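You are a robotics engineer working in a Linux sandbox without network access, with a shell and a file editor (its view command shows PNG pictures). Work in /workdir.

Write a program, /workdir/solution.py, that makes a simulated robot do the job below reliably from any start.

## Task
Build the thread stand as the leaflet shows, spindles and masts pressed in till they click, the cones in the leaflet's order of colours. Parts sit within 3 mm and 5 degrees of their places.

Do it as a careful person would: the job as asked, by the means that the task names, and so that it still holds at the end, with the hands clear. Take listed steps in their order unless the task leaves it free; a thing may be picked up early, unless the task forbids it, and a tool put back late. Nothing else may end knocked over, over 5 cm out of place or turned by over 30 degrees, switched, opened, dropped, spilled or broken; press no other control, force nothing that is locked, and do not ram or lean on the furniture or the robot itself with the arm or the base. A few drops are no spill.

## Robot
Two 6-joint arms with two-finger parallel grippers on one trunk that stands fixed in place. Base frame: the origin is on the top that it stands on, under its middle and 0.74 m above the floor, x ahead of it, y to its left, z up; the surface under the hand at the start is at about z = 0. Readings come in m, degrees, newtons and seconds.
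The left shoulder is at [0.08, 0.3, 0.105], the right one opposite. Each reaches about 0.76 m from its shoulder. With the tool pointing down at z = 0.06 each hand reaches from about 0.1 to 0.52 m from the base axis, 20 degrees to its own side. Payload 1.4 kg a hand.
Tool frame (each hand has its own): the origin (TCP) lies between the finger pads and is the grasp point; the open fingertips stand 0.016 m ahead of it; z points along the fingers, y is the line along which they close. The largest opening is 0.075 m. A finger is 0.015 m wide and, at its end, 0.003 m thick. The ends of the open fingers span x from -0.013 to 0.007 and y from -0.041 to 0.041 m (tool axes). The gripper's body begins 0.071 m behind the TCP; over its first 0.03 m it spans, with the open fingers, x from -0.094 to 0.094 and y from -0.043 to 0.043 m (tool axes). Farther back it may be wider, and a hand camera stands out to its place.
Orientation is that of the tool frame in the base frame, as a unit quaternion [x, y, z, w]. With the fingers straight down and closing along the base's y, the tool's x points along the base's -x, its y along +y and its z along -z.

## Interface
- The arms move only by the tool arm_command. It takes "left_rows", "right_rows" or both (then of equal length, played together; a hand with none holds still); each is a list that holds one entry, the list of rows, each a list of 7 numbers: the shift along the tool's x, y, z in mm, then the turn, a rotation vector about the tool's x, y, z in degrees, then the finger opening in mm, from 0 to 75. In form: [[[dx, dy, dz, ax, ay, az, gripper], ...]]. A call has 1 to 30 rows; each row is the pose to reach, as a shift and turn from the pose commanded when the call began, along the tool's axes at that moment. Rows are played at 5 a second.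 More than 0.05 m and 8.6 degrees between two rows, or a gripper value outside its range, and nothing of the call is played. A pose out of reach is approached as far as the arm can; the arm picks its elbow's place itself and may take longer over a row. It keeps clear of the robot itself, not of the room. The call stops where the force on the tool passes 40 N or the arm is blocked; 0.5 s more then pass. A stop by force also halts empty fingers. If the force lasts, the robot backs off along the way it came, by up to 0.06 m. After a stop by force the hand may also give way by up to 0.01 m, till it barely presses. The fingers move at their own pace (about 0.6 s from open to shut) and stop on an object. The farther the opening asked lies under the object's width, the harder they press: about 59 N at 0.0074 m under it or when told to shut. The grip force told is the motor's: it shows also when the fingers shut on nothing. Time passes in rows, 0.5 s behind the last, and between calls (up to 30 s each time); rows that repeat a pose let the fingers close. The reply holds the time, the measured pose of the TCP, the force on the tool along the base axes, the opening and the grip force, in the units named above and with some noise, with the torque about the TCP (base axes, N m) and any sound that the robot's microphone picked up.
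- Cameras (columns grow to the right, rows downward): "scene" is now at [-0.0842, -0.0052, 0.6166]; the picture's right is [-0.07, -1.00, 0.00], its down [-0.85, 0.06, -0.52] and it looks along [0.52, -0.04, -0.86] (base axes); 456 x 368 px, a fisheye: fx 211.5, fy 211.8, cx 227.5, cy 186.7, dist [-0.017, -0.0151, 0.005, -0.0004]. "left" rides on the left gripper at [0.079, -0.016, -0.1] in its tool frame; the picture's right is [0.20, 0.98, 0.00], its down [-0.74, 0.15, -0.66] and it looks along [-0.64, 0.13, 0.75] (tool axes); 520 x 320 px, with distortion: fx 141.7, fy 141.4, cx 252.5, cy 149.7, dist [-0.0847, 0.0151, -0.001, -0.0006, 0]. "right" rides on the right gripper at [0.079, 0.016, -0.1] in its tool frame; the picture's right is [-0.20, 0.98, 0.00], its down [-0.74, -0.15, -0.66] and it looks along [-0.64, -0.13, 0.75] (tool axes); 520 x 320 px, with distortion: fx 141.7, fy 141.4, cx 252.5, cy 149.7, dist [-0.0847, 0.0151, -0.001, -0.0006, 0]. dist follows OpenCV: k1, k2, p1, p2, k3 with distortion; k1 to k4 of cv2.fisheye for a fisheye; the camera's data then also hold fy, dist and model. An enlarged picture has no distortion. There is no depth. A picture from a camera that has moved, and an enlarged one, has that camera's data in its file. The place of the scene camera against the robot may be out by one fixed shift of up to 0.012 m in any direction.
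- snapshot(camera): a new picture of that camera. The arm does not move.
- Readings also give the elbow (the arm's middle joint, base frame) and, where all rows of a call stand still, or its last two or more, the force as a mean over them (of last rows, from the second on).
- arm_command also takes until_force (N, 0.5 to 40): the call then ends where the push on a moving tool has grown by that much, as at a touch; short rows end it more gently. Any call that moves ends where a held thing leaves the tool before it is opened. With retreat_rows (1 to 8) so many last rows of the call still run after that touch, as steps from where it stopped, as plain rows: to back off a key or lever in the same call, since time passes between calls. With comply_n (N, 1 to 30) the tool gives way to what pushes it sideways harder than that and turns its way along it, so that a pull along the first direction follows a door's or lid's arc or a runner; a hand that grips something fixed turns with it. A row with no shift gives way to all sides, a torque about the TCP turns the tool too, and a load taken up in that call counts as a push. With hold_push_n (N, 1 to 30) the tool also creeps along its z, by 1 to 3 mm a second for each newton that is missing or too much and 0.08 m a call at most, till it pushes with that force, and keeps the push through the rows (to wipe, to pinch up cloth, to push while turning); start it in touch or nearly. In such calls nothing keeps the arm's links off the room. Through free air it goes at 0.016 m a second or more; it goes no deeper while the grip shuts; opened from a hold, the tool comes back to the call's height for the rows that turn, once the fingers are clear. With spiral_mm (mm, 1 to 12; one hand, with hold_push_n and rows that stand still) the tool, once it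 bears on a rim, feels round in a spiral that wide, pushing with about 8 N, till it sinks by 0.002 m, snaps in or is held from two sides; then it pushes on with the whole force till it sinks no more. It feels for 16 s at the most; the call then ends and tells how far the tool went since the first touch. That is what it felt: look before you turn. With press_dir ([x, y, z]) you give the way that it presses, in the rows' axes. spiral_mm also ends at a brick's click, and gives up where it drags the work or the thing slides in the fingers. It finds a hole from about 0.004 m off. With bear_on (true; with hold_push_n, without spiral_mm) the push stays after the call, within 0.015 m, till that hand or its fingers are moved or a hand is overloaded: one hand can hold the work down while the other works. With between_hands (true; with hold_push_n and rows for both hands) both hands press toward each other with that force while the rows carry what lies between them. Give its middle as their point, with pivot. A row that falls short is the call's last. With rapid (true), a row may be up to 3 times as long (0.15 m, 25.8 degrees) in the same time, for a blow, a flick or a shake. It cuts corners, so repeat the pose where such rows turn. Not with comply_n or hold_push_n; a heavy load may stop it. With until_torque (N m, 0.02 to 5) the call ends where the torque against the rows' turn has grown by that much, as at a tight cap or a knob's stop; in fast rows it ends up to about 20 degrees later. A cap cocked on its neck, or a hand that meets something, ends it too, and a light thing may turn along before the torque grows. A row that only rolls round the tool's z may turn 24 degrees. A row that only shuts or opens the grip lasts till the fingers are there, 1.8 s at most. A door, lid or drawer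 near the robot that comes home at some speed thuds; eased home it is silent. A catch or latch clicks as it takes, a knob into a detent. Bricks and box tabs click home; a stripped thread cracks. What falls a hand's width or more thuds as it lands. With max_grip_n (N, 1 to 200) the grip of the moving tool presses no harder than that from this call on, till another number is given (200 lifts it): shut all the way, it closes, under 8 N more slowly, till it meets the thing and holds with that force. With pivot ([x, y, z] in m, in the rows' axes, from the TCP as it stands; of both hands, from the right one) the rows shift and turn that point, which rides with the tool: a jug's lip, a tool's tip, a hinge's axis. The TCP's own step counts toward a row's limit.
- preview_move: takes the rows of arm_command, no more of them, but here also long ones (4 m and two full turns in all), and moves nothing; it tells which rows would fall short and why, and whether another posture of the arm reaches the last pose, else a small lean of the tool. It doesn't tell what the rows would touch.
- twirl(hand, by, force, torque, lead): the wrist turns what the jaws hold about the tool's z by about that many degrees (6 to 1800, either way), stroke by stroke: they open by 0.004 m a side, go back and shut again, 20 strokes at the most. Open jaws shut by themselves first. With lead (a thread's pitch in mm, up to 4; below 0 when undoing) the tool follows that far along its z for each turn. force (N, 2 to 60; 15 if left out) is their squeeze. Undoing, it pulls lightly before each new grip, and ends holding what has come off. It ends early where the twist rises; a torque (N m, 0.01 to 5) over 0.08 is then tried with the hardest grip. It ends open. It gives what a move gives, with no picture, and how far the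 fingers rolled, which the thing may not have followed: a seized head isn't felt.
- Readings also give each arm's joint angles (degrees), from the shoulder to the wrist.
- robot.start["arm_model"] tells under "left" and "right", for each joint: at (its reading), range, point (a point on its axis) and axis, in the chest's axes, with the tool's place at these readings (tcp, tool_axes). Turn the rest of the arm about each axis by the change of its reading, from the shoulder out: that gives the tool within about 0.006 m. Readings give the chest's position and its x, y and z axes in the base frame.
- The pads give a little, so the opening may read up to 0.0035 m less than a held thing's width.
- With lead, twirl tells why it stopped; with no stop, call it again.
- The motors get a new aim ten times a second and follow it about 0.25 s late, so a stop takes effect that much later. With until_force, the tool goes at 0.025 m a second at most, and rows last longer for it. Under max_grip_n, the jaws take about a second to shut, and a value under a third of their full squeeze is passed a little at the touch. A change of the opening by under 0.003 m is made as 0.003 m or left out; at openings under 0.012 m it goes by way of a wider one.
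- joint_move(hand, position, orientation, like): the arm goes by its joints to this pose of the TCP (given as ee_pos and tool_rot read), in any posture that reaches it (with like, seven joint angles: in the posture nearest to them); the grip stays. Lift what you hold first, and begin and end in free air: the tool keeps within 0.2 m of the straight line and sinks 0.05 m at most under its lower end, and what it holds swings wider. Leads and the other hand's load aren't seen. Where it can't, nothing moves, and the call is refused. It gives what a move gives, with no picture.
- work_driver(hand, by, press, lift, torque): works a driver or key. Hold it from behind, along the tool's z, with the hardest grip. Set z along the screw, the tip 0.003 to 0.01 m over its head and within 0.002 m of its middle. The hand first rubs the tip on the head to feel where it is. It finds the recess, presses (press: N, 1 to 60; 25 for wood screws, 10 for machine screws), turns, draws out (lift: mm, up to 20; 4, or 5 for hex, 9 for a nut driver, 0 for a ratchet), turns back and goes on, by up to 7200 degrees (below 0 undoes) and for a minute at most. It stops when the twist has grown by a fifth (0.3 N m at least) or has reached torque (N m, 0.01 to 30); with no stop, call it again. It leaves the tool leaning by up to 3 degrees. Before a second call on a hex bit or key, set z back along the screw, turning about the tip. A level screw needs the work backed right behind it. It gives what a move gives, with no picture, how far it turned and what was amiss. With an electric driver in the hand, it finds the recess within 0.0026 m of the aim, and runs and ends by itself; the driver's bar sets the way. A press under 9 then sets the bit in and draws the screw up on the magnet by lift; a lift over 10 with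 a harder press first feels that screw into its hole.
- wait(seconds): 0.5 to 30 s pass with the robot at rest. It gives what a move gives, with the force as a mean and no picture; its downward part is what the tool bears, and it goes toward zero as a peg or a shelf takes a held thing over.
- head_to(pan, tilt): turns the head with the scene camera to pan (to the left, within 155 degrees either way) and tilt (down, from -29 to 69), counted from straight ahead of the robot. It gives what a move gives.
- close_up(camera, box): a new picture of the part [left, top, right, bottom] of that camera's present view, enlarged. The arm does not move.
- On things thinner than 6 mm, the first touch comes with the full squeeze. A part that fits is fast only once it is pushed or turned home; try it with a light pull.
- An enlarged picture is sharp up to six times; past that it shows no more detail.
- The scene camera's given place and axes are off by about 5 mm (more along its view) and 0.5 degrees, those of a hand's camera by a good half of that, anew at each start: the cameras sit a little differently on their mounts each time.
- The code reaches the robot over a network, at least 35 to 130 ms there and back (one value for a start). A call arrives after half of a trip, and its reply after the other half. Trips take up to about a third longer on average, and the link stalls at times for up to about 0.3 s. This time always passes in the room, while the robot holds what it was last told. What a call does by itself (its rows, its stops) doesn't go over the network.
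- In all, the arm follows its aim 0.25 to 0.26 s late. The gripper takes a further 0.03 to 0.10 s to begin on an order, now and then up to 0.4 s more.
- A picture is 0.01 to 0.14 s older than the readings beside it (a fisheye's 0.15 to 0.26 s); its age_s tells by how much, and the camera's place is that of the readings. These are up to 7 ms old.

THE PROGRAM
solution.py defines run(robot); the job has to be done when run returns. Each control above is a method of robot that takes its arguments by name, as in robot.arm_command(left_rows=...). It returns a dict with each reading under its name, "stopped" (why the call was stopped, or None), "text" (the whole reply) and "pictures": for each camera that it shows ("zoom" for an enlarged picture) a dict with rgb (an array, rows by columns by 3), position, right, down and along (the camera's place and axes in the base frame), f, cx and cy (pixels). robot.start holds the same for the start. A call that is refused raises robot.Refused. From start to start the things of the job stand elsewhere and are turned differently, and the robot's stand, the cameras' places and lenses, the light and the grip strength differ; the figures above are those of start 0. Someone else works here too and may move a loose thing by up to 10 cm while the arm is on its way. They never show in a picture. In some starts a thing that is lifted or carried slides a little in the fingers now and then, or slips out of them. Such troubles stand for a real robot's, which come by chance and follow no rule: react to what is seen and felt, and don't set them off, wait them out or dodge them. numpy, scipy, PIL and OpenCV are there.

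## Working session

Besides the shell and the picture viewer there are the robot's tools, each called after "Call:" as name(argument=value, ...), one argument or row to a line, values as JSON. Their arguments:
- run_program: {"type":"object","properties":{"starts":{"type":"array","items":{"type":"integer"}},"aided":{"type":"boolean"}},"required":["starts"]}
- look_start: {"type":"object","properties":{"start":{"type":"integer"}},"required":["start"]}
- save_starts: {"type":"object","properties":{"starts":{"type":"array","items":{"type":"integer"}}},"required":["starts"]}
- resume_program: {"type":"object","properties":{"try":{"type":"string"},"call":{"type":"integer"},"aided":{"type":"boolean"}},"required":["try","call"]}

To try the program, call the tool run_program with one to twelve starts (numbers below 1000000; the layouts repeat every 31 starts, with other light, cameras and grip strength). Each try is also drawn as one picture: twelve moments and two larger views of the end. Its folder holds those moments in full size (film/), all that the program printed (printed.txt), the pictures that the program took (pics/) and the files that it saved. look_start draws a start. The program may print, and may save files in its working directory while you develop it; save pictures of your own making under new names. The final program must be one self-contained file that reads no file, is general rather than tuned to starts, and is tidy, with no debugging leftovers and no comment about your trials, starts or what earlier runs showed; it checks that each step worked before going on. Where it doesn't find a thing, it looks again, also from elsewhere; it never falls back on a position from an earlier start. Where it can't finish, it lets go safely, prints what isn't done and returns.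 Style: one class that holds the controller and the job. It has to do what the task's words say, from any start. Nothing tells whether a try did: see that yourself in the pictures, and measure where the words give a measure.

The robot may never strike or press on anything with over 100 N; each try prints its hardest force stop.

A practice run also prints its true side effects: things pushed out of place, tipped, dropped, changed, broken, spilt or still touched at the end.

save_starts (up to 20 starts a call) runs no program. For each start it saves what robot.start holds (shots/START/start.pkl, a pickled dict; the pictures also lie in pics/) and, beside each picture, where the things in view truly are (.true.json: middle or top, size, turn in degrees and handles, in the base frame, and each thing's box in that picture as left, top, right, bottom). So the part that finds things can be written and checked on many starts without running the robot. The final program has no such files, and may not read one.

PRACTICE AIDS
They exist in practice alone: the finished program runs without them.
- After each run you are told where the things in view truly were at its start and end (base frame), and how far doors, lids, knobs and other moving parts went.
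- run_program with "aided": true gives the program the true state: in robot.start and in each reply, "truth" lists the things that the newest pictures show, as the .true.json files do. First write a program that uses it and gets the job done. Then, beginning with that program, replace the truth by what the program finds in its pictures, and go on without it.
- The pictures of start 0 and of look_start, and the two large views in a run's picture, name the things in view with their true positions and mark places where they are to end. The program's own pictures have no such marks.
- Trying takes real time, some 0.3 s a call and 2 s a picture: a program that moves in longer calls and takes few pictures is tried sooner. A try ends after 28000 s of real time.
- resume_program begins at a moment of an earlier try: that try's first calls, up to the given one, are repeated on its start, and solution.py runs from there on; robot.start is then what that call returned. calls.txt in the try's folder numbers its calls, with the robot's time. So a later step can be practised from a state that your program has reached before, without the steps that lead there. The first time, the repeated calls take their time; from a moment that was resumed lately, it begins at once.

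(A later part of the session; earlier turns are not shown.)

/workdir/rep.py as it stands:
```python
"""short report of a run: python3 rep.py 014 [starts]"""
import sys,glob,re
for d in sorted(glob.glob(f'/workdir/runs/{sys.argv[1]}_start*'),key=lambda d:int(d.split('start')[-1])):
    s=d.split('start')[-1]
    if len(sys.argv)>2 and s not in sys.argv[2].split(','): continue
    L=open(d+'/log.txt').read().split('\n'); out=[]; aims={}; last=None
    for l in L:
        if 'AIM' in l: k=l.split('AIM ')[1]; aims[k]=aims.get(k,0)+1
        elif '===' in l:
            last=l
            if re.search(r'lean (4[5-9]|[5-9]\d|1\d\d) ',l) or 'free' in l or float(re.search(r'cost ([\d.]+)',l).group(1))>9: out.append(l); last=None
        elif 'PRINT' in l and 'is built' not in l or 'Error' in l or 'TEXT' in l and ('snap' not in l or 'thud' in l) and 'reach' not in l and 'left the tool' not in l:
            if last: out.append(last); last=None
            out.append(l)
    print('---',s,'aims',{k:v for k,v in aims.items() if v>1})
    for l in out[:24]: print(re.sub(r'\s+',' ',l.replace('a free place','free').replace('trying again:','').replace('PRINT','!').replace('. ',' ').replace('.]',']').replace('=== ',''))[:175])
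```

Call:
run_program(
  starts=[0,2,3,4,6,8,12,14,19],
  aided=true,
)

```text
start 0: the program ran to its end; ended at 1391 s after 1461 calls; force stops 0; side effects: none; picture: runs/015_start0/film.png
truly, at the start (base frame, m): stand base middle [0.362, -0.108, 0.018], turned -90.0 degrees; cone holder middle [0.479, 0.06, 0.031], turned 14.0 degrees; machine cone middle [0.205, 0.073, 0.054], turned 69.0 degrees; cone holder middle [0.483, -0.034, 0.031], turned 0.0 degrees; machine cone middle [0.354, 0.225, 0.054], turned 32.0 degrees; cone holder middle [0.177, -0.208, 0.028], turned -135.0 degrees; machine cone middle [0.208, 0.205, 0.054], turned 154.0 degrees; cone holder middle [0.496, -0.106, 0.031], turned 115.0 degrees; machine cone middle [0.338, 0.127, 0.054], turned 150.0 degrees; cone holder middle [0.468, -0.217, 0.031], turned -156.0 degrees; machine cone middle [0.461, 0.208, 0.054], turned 71.0 degrees; guide bar middle [0.285, -0.067, 0.017], turned -90.0 degrees; spindle middle [0.248, -0.359, 0.071], turned 0.0 degrees; spindle middle [0.29, -0.356, 0.071], turned 0.0 degrees; spindle middle [0.332, -0.355, 0.07], turned -1.0 degrees; mast middle [0.452, -0.362, 0.104], turned 0.0 degrees
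truly, at the end (base frame, m): stand base middle [0.362, -0.108, 0.018], turned -90.0 degrees; cone holder middle [0.371, 0.008, 0.055], turned 1.0 degrees; machine cone middle [0.37, 0.009, 0.082], turned 71.0 degrees; cone holder middle [0.372, -0.05, 0.055], turned 9.0 degrees; machine cone middle [0.372, -0.051, 0.082], turned -17.0 degrees; cone holder middle [0.371, -0.224, 0.055], turned -126.0 degrees; machine cone middle [0.37, -0.108, 0.082], turned 135.0 degrees; cone holder middle [0.371, -0.108, 0.055], turned 137.0 degrees; machine cone middle [0.37, -0.165, 0.082], turned 151.0 degrees; cone holder middle [0.371, -0.165, 0.055], turned -119.0 degrees; machine cone middle [0.37, -0.223, 0.082], turned 72.0 degrees; guide bar middle [0.311, -0.112, 0.036], turned -90.0 degrees; mast middle [0.374, 0.045, 0.098], turned 90.0 degrees; mast middle [0.372, -0.263, 0.098], turned 39.0 degrees; pink banded cone middle [0.065, 0.605, 0.048], turned 0.0 degrees; orange banded cone middle [0.065, 0.527, 0.048], turned 70.0 degrees
not done: the guide bar

start 2: the program ran to its end; ended at 314 s after 212 calls; force stops 0; side effects: none; picture: runs/015_start2/film.png
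truly, at the start (base frame, m): stand base middle [0.35, -0.106, 0.018], turned -90.0 degrees; cone holder middle [0.468, 0.103, 0.031], turned -18.0 degrees; machine cone middle [0.477, 0.202, 0.054], turned -5.0 degrees; cone holder middle [0.474, 0.038, 0.031], turned -167.0 degrees; machine cone middle [0.235, 0.21, 0.054], turned -122.0 degrees; cone holder middle [0.471, -0.105, 0.031], turned 0.0 degrees; machine cone middle [0.197, 0.133, 0.054], turned -8.0 degrees; cone holder middle [0.47, -0.032, 0.031], turned 174.0 degrees; machine cone middle [0.314, 0.124, 0.054], turned -95.0 degrees; cone holder middle [0.414, -0.446, 0.031], turned -75.0 degrees; machine cone middle [0.381, 0.189, 0.054], turned 112.0 degrees; guide bar middle [0.203, -0.078, 0.017], turned 112.0 degrees; spindle middle [0.236, -0.357, 0.071], turned 0.0 degrees; spindle middle [0.278, -0.357, 0.071], turned 0.0 degrees; spindle middle [0.32, -0.356, 0.071], turned 0.0 degrees; spindle middle [0.362, -0.356, 0.071], turned 0.0 degrees
truly, at the end (base frame, m): stand base middle [0.35, -0.106, 0.018], turned -90.0 degrees; cone holder middle [0.468, 0.103, 0.031], turned -18.0 degrees; machine cone middle [0.477, 0.202, 0.054], turned -5.0 degrees; cone holder middle [0.474, 0.038, 0.031], turned -167.0 degrees; machine cone middle [0.235, 0.21, 0.054], turned -122.0 degrees; cone holder middle [0.471, -0.105, 0.031], turned 0.0 degrees; machine cone middle [0.197, 0.133, 0.054], turned -8.0 degrees; cone holder middle [0.47, -0.032, 0.031], turned 174.0 degrees; machine cone middle [0.314, 0.124, 0.054], turned -95.0 degrees; cone holder middle [0.414, -0.446, 0.031], turned -75.0 degrees; machine cone middle [0.381, 0.189, 0.054], turned 112.0 degrees; guide bar middle [0.203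, -0.078, 0.017], turned 112.0 degrees; spindle middle [0.109, 0.127, 0.003], turned 122.0 degrees; spindle middle [0.268, -0.118, 0.021], turned 154.0 degrees; spindle middle [0.401, -0.037, 0.033], turned -66.0 degrees; spindle middle [0.398, -0.167, 0.033], turned -102.0 degrees
not done: spindle 1, spindle 2, spindle 3, spindle 4, spindle 5, holder 1, holder 2, holder 3, holder 4, holder 5, cone 1, cone 2, cone 3, cone 4, cone 5, mast 1, mast 2, the guide bar

start 3: the program ran to its end; ended at 308 s after 211 calls; force stops 0; side effects: none; picture: runs/015_start3/film.png
truly, at the start (base frame, m): stand base middle [0.358, -0.1, 0.018], turned -90.0 degrees; cone holder middle [0.483, 0.105, 0.031], turned 113.0 degrees; machine cone middle [0.314, 0.125, 0.054], turned -115.0 degrees; cone holder middle [0.174, 0.003, 0.029], turned -173.0 degrees; machine cone middle [0.269, 0.212, 0.054], turned -101.0 degrees; cone holder middle [0.47, -0.137, 0.031], turned -33.0 degrees; machine cone middle [0.118, 0.137, 0.019], turned -89.0 degrees; cone holder middle [0.478, -0.271, 0.031], turned 148.0 degrees; machine cone middle [0.476, 0.233, 0.054], turned 152.0 degrees; cone holder middle [0.452, -0.436, 0.031], turned -176.0 degrees; machine cone middle [0.341, 0.194, 0.054], turned -165.0 degrees; guide bar middle [0.262, -0.101, 0.024], turned -86.0 degrees; spindle middle [0.244, -0.35, 0.071], turned 0.0 degrees; spindle middle [0.286, -0.35, 0.071], turned 0.0 degrees; spindle middle [0.328, -0.35, 0.071], turned 0.0 degrees; spindle middle [0.37, -0.35, 0.071], turned 0.0 degrees
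truly, at the end (base frame, m): stand base middle [0.358, -0.1, 0.018], turned -90.0 degrees; cone holder middle [0.483, 0.105, 0.031], turned 113.0 degrees; machine cone middle [0.314, 0.125, 0.054], turned -115.0 degrees; cone holder middle [0.174, 0.003, 0.029], turned -173.0 degrees; machine cone middle [0.269, 0.212, 0.054], turned -101.0 degrees; cone holder middle [0.47, -0.137, 0.031], turned -33.0 degrees; machine cone middle [0.118, 0.137, 0.019], turned -89.0 degrees; cone holder middle [0.478, -0.271, 0.031], turned 148.0 degrees; machine cone middle [0.476, 0.233, 0.054], turned 152.0 degrees; cone holder middle [0.452, -0.436, 0.031], turned -176.0 degrees; machine cone middle [0.341, 0.194, 0.054], turned -165.0 degrees; guide bar middle [0.262, -0.101, 0.024], turned -86.0 degrees; spindle middle [0.339, 0.108, 0.022], turned -13.0 degrees; spindle middle [0.207, -0.081, 0.009], turned -23.0 degrees; spindle middle [0.411, -0.13, 0.033], turned -71.0 degrees; mast middle [0.276, -0.213, 0.035], turned -95.0 degrees
not done: spindle 1, spindle 2, spindle 3, spindle 4, spindle 5, holder 1, holder 2, holder 3, holder 4, holder 5, cone 1, cone 2, cone 3, cone 4, cone 5, mast 1, mast 2, the guide bar

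start 4: the program ran to its end; ended at 941 s after 800 calls; force stops 0; side effects: none; picture: runs/015_start4/film.png
truly, at the start (base frame, m): stand base middle [0.358, -0.1, 0.018], turned -90.0 degrees; cone holder middle [0.458, 0.062, 0.031], turned 177.0 degrees; machine cone middle [0.476, 0.233, 0.054], turned 156.0 degrees; cone holder middle [0.48, -0.027, 0.031], turned 0.0 degrees; machine cone middle [0.295, 0.212, 0.054], turned 50.0 degrees; cone holder middle [0.459, -0.239, 0.031], turned 42.0 degrees; machine cone middle [0.114, 0.092, 0.019], turned 92.0 degrees; cone holder middle [0.457, -0.115, 0.031], turned 150.0 degrees; machine cone middle [0.218, 0.208, 0.054], turned -173.0 degrees; machine cone middle [0.385, 0.247, 0.054], turned -37.0 degrees; guide bar middle [0.177, -0.17, 0.006], turned 90.0 degrees; spindle middle [0.244, -0.35, 0.071], turned 0.0 degrees; spindle middle [0.286, -0.35, 0.071], turned 0.0 degrees; spindle middle [0.328, -0.35, 0.071], turned 0.0 degrees; spindle middle [0.37, -0.35, 0.071], turned 0.0 degrees; spindle middle [0.412, -0.35, 0.071], turned 0.0 degrees
truly, at the end (base frame, m): stand base middle [0.358, -0.1, 0.018], turned -90.0 degrees; cone holder middle [0.367, -0.216, 0.055], turned -168.0 degrees; machine cone middle [0.366, 0.016, 0.082], turned 105.0 degrees; cone holder middle [0.368, -0.043, 0.055], turned 9.0 degrees; machine cone middle [0.367, -0.043, 0.082], turned -10.0 degrees; cone holder middle [0.367, 0.016, 0.055], turned 89.0 degrees; machine cone middle [0.367, -0.101, 0.082], turned 136.0 degrees; cone holder middle [0.367, -0.1, 0.055], turned 148.0 degrees; machine cone middle [0.368, -0.158, 0.082], turned 168.0 degrees; cone holder middle [0.368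, -0.158, 0.055], turned 5.0 degrees; machine cone middle [0.367, -0.216, 0.082], turned -47.0 degrees; guide bar middle [0.367, -0.102, 0.17], turned 91.0 degrees; mast middle [0.367, 0.055, 0.098], turned 91.0 degrees; mast middle [0.368, -0.256, 0.098], turned 60.0 degrees; pink banded cone middle [0.065, 0.605, 0.048], turned 0.0 degrees; orange banded cone middle [0.065, 0.527, 0.048], turned 70.0 degrees
the stand is built

start 6: the program ran to its end; ended at 329 s after 222 calls; force stops 0; side effects: stand spindle2 on the floor; picture: runs/015_start6/film.png
truly, at the start (base frame, m): stand base middle [0.358, -0.1, 0.018], turned -90.0 degrees; cone holder middle [0.483, 0.213, 0.031], turned -133.0 degrees; machine cone middle [0.494, 0.088, 0.054], turned -1.0 degrees; cone holder middle [0.461, -0.037, 0.031], turned 141.0 degrees; machine cone middle [0.255, 0.33, 0.019], turned 2.0 degrees; cone holder middle [0.467, -0.175, 0.031], turned 47.0 degrees; machine cone middle [0.295, 0.159, 0.054], turned 76.0 degrees; cone holder middle [0.574, -0.41, 0.031], turned 121.0 degrees; machine cone middle [0.113, 0.088, 0.019], turned 101.0 degrees; cone holder middle [0.479, -0.271, 0.031], turned 85.0 degrees; machine cone middle [0.41, 0.149, 0.054], turned 11.0 degrees; guide bar middle [0.185, -0.121, 0.012], turned -76.0 degrees; spindle middle [0.244, -0.35, 0.071], turned 0.0 degrees; spindle middle [0.286, -0.35, 0.071], turned 0.0 degrees; spindle middle [0.328, -0.35, 0.071], turned 0.0 degrees; spindle middle [0.37, -0.35, 0.071], turned 0.0 degrees
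truly, at the end (base frame, m): stand base middle [0.359, -0.1, 0.018], turned -90.0 degrees; cone holder middle [0.483, 0.213, 0.031], turned -134.0 degrees; machine cone middle [0.494, 0.088, 0.054], turned -1.0 degrees; cone holder middle [0.461, -0.037, 0.031], turned 141.0 degrees; machine cone middle [0.255, 0.33, 0.019], turned 2.0 degrees; cone holder middle [0.467, -0.175, 0.031], turned 47.0 degrees; machine cone middle [0.295, 0.159, 0.054], turned 76.0 degrees; cone holder middle [0.574, -0.41, 0.031], turned 121.0 degrees; machine cone middle [0.113, 0.088, 0.019], turned 101.0 degrees; cone holder middle [0.482, -0.27, 0.031], turned 84.0 degrees; machine cone middle [0.41, 0.149, 0.054], turned 11.0 degrees; guide bar middle [0.185, -0.121, 0.011], turned -77.0 degrees; spindle middle [0.341, -0.024, 0.033], turned 116.0 degrees; spindle middle [0.35, 0.1, 0.023], turned 144.0 degrees; spindle middle [0.247, -0.151, 0.016], turned 84.0 degrees; spindle middle [0.236, -0.042, 0.013], turned -47.0 degrees
not done: spindle 1, spindle 2, spindle 3, spindle 4, spindle 5, holder 1, holder 2, holder 3, holder 4, holder 5, cone 1, cone 2, cone 3, cone 4, cone 5, mast 1, mast 2, the guide bar

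start 8: the program ran to its end; ended at 348 s after 227 calls; force stops 0; side effects: none; picture: runs/015_start8/film.png
truly, at the start (base frame, m): stand base middle [0.345, -0.103, 0.018], turned -89.0 degrees; cone holder middle [0.485, -0.164, 0.031], turned -10.0 degrees; machine cone middle [0.42, 0.14, 0.054], turned 129.0 degrees; cone holder middle [0.455, -0.07, 0.031], turned -33.0 degrees; machine cone middle [0.311, 0.325, 0.019], turned 170.0 degrees; cone holder middle [0.439, 0.23, 0.031], turned 23.0 degrees; machine cone middle [0.237, 0.13, 0.054], turned 101.0 degrees; cone holder middle [0.17, -0.242, 0.029], turned -27.0 degrees; machine cone middle [0.324, 0.15, 0.054], turned -16.0 degrees; cone holder middle [0.476, -0.268, 0.031], turned 151.0 degrees; machine cone middle [0.193, 0.218, 0.054], turned 76.0 degrees; guide bar middle [0.231, -0.105, 0.024], turned -89.0 degrees; spindle middle [0.235, -0.355, 0.071], turned 1.0 degrees; spindle middle [0.277, -0.355, 0.071], turned 1.0 degrees; spindle middle [0.319, -0.354, 0.071], turned 1.0 degrees; mast middle [0.445, -0.351, 0.104], turned 1.0 degrees
truly, at the end (base frame, m): stand base middle [0.345, -0.103, 0.018], turned -89.0 degrees; cone holder middle [0.485, -0.164, 0.031], turned -10.0 degrees; machine cone middle [0.42, 0.14, 0.054], turned 129.0 degrees; cone holder middle [0.454, -0.07, 0.031], turned -33.0 degrees; machine cone middle [0.311, 0.325, 0.019], turned 170.0 degrees; cone holder middle [0.439, 0.23, 0.031], turned 23.0 degrees; machine cone middle [0.237, 0.13, 0.054], turned 101.0 degrees; cone holder middle [0.167, -0.244, 0.029], turned -26.0 degrees; machine cone middle [0.324, 0.15, 0.054], turned -16.0 degrees; cone holder middle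 [0.476, -0.268, 0.031], turned 151.0 degrees; machine cone middle [0.193, 0.218, 0.054], turned 76.0 degrees; guide bar middle [0.231, -0.105, 0.024], turned -89.0 degrees; spindle middle [0.238, 0.086, 0.009], turned -52.0 degrees; spindle middle [0.143, -0.27, 0.006], turned 73.0 degrees; spindle middle [0.336, 0.013, 0.033], turned 162.0 degrees; spindle middle [0.423, -0.078, 0.009], turned -19.0 degrees
not done: spindle 1, spindle 2, spindle 3, spindle 4, spindle 5, holder 1, holder 2, holder 3, holder 4, holder 5, cone 1, cone 2, cone 3, cone 4, cone 5, mast 1, mast 2, the guide bar

start 12: the program ran to its end; ended at 1041 s after 920 calls; force stops 1, the hardest at 40 N; side effects: none; picture: runs/015_start12/film.png
truly, at the start (base frame, m): stand base middle [0.358, -0.15, 0.018], turned -90.0 degrees; cone holder middle [0.485, 0.034, 0.031], turned 145.0 degrees; machine cone middle [0.263, 0.173, 0.054], turned 127.0 degrees; cone holder middle [0.48, -0.077, 0.031], turned 0.0 degrees; machine cone middle [0.35, 0.198, 0.054], turned -129.0 degrees; cone holder middle [0.467, -0.153, 0.031], turned -14.0 degrees; machine cone middle [0.255, 0.085, 0.054], turned 100.0 degrees; cone holder middle [0.578, -0.406, 0.031], turned 87.0 degrees; machine cone middle [0.413, 0.12, 0.054], turned -82.0 degrees; cone holder middle [0.464, -0.317, 0.031], turned -112.0 degrees; machine cone middle [0.492, 0.16, 0.054], turned -163.0 degrees; guide bar middle [0.185, -0.099, 0.011], turned 96.0 degrees; spindle middle [0.244, -0.4, 0.071], turned 0.0 degrees; spindle middle [0.286, -0.4, 0.071], turned 0.0 degrees; mast middle [0.454, -0.4, 0.104], turned 0.0 degrees; mast middle [0.496, -0.4, 0.104], turned 0.0 degrees
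truly, at the end (base frame, m): stand base middle [0.359, -0.15, 0.018], turned -90.0 degrees; cone holder middle [0.369, -0.208, 0.055], turned 78.0 degrees; machine cone middle [0.369, -0.034, 0.082], turned 116.0 degrees; cone holder middle [0.368, -0.092, 0.055], turned 15.0 degrees; machine cone middle [0.368, -0.092, 0.082], turned -180.0 degrees; cone holder middle [0.369, -0.034, 0.055], turned -10.0 degrees; machine cone middle [0.368, -0.15, 0.082], turned 103.0 degrees; cone holder middle [0.369, -0.266, 0.055], turned 66.0 degrees; machine cone middle [0.368, -0.208, 0.082], turned -94.0 degrees; cone holder middle [0.368, -0.15, 0.055], turned -33.0 degrees; machine cone middle [0.369, -0.266, 0.082], turned -174.0 degrees; guide bar middle [0.369, -0.152, 0.17], turned 90.0 degrees; mast middle [0.368, 0.005, 0.098], turned 72.0 degrees; mast middle [0.368, -0.305, 0.098], turned 42.0 degrees; pink banded cone middle [0.065, 0.555, 0.048], turned 0.0 degrees; knurled nut middle [0.255, -0.7, 0.085], turned -90.0 degrees
the stand is built

start 14: the program ran to its end; ended at 1005 s after 782 calls; force stops 0; side effects: none; picture: runs/015_start14/film.png
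truly, at the start (base frame, m): stand base middle [0.339, -0.106, 0.018], turned -88.0 degrees; cone holder middle [0.481, 0.166, 0.031], turned 155.0 degrees; machine cone middle [0.47, -0.104, 0.054], turned -69.0 degrees; cone holder middle [0.26, 0.212, 0.031], turned 2.0 degrees; machine cone middle [0.084, 0.102, 0.019], turned 91.0 degrees; cone holder middle [0.44, 0.048, 0.031], turned -177.0 degrees; machine cone middle [0.191, 0.228, 0.054], turned -91.0 degrees; cone holder middle [0.508, -0.435, 0.031], turned -109.0 degrees; machine cone middle [0.274, 0.123, 0.054], turned 46.0 degrees; cone holder middle [0.401, -0.424, 0.031], turned 175.0 degrees; machine cone middle [0.34, 0.313, 0.019], turned 167.0 degrees; guide bar middle [0.223, -0.122, 0.024], turned -90.0 degrees; spindle middle [0.232, -0.359, 0.071], turned 2.0 degrees; spindle middle [0.274, -0.358, 0.071], turned 2.0 degrees; spindle middle [0.316, -0.357, 0.071], turned 2.0 degrees; spindle middle [0.358, -0.356, 0.071], turned 2.0 degrees
truly, at the end (base frame, m): stand base middle [0.339, -0.106, 0.018], turned -88.0 degrees; cone holder middle [0.345, 0.01, 0.055], turned 92.0 degrees; machine cone middle [0.344, 0.01, 0.082], turned -46.0 degrees; cone holder middle [0.352, -0.221, 0.055], turned -44.0 degrees; machine cone middle [0.347, -0.047, 0.082], turned -169.0 degrees; cone holder middle [0.348, -0.048, 0.055], turned 134.0 degrees; machine cone middle [0.348, -0.106, 0.082], turned -108.0 degrees; cone holder middle [0.348, -0.105, 0.055], turned -46.0 degrees; machine cone middle [0.35, -0.164, 0.082], turned 58.0 degrees; cone holder middle [0.35, -0.164, 0.055], turned -79.0 degrees; machine cone middle [0.351, -0.221, 0.082], turned 64.0 degrees; guide bar middle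 [0.348, -0.106, 0.17], turned -88.0 degrees; mast middle [0.344, 0.049, 0.098], turned 82.0 degrees; mast middle [0.353, -0.261, 0.098], turned 52.0 degrees; pink banded cone middle [0.065, 0.605, 0.048], turned 0.0 degrees; orange banded cone middle [0.065, 0.527, 0.048], turned 70.0 degrees
the stand is built

start 19: the program ran to its end; ended at 1174 s after 1252 calls; force stops 0; side effects: none; picture: runs/015_start19/film.png
truly, at the start (base frame, m): stand base middle [0.352, -0.138, 0.018], turned -92.0 degrees; cone holder middle [0.477, 0.004, 0.031], turned -2.0 degrees; machine cone middle [0.414, 0.095, 0.054], turned -2.0 degrees; cone holder middle [0.481, 0.079, 0.031], turned 135.0 degrees; machine cone middle [0.273, 0.105, 0.054], turned -100.0 degrees; cone holder middle [0.48, -0.077, 0.031], turned -34.0 degrees; machine cone middle [0.469, 0.166, 0.054], turned -89.0 degrees; cone holder middle [0.448, -0.165, 0.031], turned -88.0 degrees; machine cone middle [0.198, 0.096, 0.054], turned -9.0 degrees; cone holder middle [0.449, -0.293, 0.031], turned -164.0 degrees; machine cone middle [0.158, 0.258, 0.019], turned -154.0 degrees; guide bar middle [0.192, -0.155, 0.012], turned -86.0 degrees; spindle middle [0.231, -0.385, 0.071], turned -2.0 degrees; spindle middle [0.273, -0.386, 0.071], turned -2.0 degrees; spindle middle [0.315, -0.387, 0.071], turned -2.0 degrees; spindle middle [0.399, -0.39, 0.071], turned -2.0 degrees
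truly, at the end (base frame, m): stand base middle [0.352, -0.138, 0.018], turned -92.0 degrees; cone holder middle [0.361, -0.139, 0.055], turned 7.0 degrees; machine cone middle [0.364, -0.024, 0.082], turned -32.0 degrees; cone holder middle [0.358, -0.255, 0.055], turned 84.0 degrees; machine cone middle [0.363, -0.081, 0.082], turned -92.0 degrees; cone holder middle [0.36, -0.196, 0.055], turned -6.0 degrees; machine cone middle [0.362, -0.139, 0.082], turned -81.0 degrees; cone holder middle [0.364, -0.023, 0.055], turned -30.0 degrees; machine cone middle [0.36, -0.196, 0.082], turned -10.0 degrees; cone holder middle [0.363, -0.081, 0.055], turned -95.0 degrees; machine cone middle [0.358, -0.254, 0.082], turned 121.0 degrees; guide bar middle [0.361, -0.138, 0.17], turned -92.0 degrees; mast middle [0.365, 0.016, 0.098], turned 61.0 degrees; mast middle [0.357, -0.294, 0.098], turned 32.0 degrees; pink banded cone middle [0.065, 0.555, 0.048], turned 0.0 degrees; orange banded cone middle [0.065, 0.477, 0.048], turned 70.0 degrees
the stand is built
```

```bash
cd /workdir; python3 rep.py 015 0,4,12,14,19; for s in 0 4 12 14 19; do echo -n "$s regFalse "; grep -c "reg False" runs/015_start$s/log.txt; done
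```

```text
--- 0 aims {'spindle 4': 2, 'mast 1': 2, 'the guide bar': 19}
 754 bar navy -> the guide bar 6s cost 15.3 right [287 -56 16] lean 97 grip 90/6 | take 8.9 p[285 -56 26] hd -3 tilt 7 open 21 | put 2.9 p[361 -97 170] hd 0 tilt 90
 825 bar navy -> the guide bar 0s cost 7.4 right [ 435 -431 22] lean 90 grip 90/6 | take 0.8 p[ 434 -432 27] hd 46 tilt 5 open 36 | put 3.2 p[366 -96 170] hd -5 tilt 90
 895 bar navy -> free 5s cost 15.6 right [ 443 -459 12] lean 3 grip 10/16 | take 4.4 p[ 486 -423 23] hd 52 tilt 11 open 37 | put 8.6 p[249 -41 34] hd 90 tilt 10
 903 ! a bar lies otherwise than thought
 912 ! looking again: there is no way to take a bar
 921 bar navy -> free 6s cost 15.8 right [ 443 -459 13] lean 3 grip 10/16 | take 4.6 p[ 486 -423 23] hd 56 tilt 11 open 37 | put 8.6 p[249 -41 34] hd 90 tilt 10
 933 ! a bar lies otherwise than thought
 942 ! looking again: there is no way to take a bar
 951 bar navy -> free 5s cost 16.2 right [ 442 -459 13] lean 3 grip 10/16 | take 5.0 p[ 486 -424 22] hd 54 tilt 10 open 31 | put 8.6 p[249 -41 34] hd 90 tilt 10
1001 bar navy -> the guide bar 1s cost 6.4 left [245 -97 16] lean 1 grip 40/14 | take 1.2 p[245 -32 23] hd -90 tilt 40 open 46 | put 0.9 p[370 -32 178] hd -90 tilt 40
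1193 ! the guide bar does not go in
1361 ! the guide bar does not go in
1380 bar navy -> the guide bar 1s cost 7.9 right [251 -97 20] lean 2 grip 35/14 | take 0.7 p[252 -45 26] hd 90 tilt 33 open 46 | put 3.4 p[371 -45 178] hd 90 tilt 35
1453 ! looking again: there is no way to take a bar
1460 ! not done: the guide bar
--- 4 aims {'mast 1': 2}
 250 holder black -> holder 1 1s cost 3.6 left [460 66 30] lean 0 grip 20/33 | take 0.0 p[458 67 39] hd -30 tilt 20 open 47 | put 3.4 p[369 22 63] hd -80 tilt 20
 259 ! the fingers did not close on the holder
 575 cone blue -> free 21s cost 14.5 left [115 98 19] lean 95 grip 70/70 | take 2.7 p[92 98 23] hd -1 tilt 25 open 60 | put 7.9 p[310 171 76] hd -90 tilt 70
--- 12 aims {'mast 1': 4, 'mast 2': 6}
 239 holder black -> holder 1 1s cost 3.6 left [473 41 31] lean 0 grip 20/33 | take 0.0 p[472 42 39] hd -29 tilt 20 open 47 | put 3.3 p[355 -24 63] hd -81 tilt 20
 251 ! the left arm stopped: stopped in row 1 (left hand): the held thing left the tool; the commanded pose is now the measured one
 365 holder black -> holder 4 2s cost 4.7 right [479 30 31] lean 0 grip 30/41 | take 0.2 p[478 29 47] hd 59 tilt 30 open 45 | put 3.1 p[ 351 -200 71] hd 9 tilt 30
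 370 ! a holder is not where it was
 405 holder black -> holder 5 10s cost 9.3 right [ 563 -401 31] lean 7 grip 30/41 | take 5.4 p[ 560 -402 47] hd 48 tilt 31 open 36 | put 2.4 p[ 351 -258 71] hd 19 tilt 30
 516 cone blue -> cone 3 0s cost 1.5 right [243 94 53] lean 1 grip 25/65 | take 0.0 p[242 93 71] hd 69 tilt 26 open 60 | put 0.9 p[ 353 -143 100] hd 69 tilt 25
 527 ! the right arm stopped: stopped in row 5 (right hand): the held thing left the tool; the commanded pose is now the measured one
 855 bar navy -> the guide bar 1s cost 8.8 left [173 -88 8] lean 2 grip 40/14 | take 3.7 p[166 -24 15] hd -82 tilt 41 open 46 | put 0.8 p[354 -77 178] hd -91 tilt 40
 863 TEXT ['stopped in row 6 (left hand): the force on the tool passed its limit at 40 N (the readings are from after the stop); the commanded pose is now the measured one'] w
 863 ! the left arm stopped: stopped in row 6 (left hand): the force on the tool passed its limit at 40 N (the readings are from after the stop); the commanded pose is now the
--- 14 aims {'spindle 5': 2}
 542 cone green -> free 28s cost 15.1 left [346 321 19] lean 95 grip 70/70 | take 2.7 p[345 345 23] hd -88 tilt 25 open 60 | put 8.6 p[307 186 76] hd -90 tilt 70
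 598 cone yellow -> free 22s cost 14.7 left [ 89 108 20] lean 95 grip 110/65 | take 0.9 p[ 71 107 26] hd -178 tilt 15 open 60 | put 9.1 p[306 199 31] hd 92 tilt 15
 623 cone yellow -> cone 2 0s cost 5.6 left [307 178 26] lean 95 grip 55/78 | take 1.9 p[306 210 30] hd -89 tilt 40 open 59 | put 0.7 p[353 -33 113] hd -78 tilt 55
--- 19 aims {'mast 1': 9, 'mast 2': 16}
 553 cone green -> free 23s cost 20.3 right [150 253 20] lean 95 grip 140/15 | take 1.9 p[171 229 26] hd 132 tilt 45 open 58 | put 12.2 p[239 96 30] hd 43 tilt 45
 577 cone green -> free 11s cost 9.0 left [264 117 26] lean 96 grip 65/67 | take 1.1 p[279 130 31] hd -139 tilt 31 open 60 | put 5.2 p[257 124 73] hd -50 tilt 65
 636 mast steel -> mast 1 0s cost 0.8 right [ 433 -393 104] lean 2 grip 20/115 | take 0.1 p[ 432 -392 135] hd -17 tilt 21 open 35 | put 0.4 p[359 10 129] hd 68 tilt 20
 811 ! mast 1 does not go in
 843 mast steel -> mast 2 0s cost 1.7 right [ 476 -398 104] lean 0 grip 25/135 | take 0.0 p[ 476 -398 155] hd -11 tilt 25 open 35 | put 0.6 p[ 350 -299 149] hd 38 tilt 25
1005 ! mast 2 does not go in
1183 bar navy -> the guide bar 4s cost 9.5 left [ 188 -160 9] lean 2 grip 40/10 | take 4.2 p[183 -99 13] hd -84 tilt 39 open 46 | put 1.3 p[356 -83 174] hd -92 tilt 40
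0 regFalse 32
4 regFalse 7
12 regFalse 6
14 regFalse 7
19 regFalse 4
```

```bash
cd /workdir && ls && wc -l src/*.py
```

```text
__pycache__
a.txt
b.txt
d1.py
d2.py
d3.py
debug.py
dev.py
e1.py
e2.py
ed.py
exp.py
final.py
g1.py
g2.py
main.py
mk.sh
mont.py
pics
prof.out
psim.py
rep.py
replay.py
runs
shots
solution.py
src
src_v1
src_v2
src_v3
start0
t.py
t10.py
t11.py
t12.py
t13.py
t14.py
t15.py
t16.py
t17.py
t18.py
t19.py
t2.py
t20.py
t21.py
t22.py
t23.py
t3.py
t4.py
t5.py
t6.py
t7.py
t8.py
t9.py
v1.py
v2.py
view
x_drop.py
x_prev.py
x_rods.py
x_skip.py
   160 src/10_kin.py
    87 src/20_view.py
   182 src/30_base.py
   167 src/35_arm.py
   141 src/40_shapes.py
   157 src/50_fit.py
   185 src/55_find.py
   208 src/60_plan.py
   758 src/70_job.py
  2045 total
```

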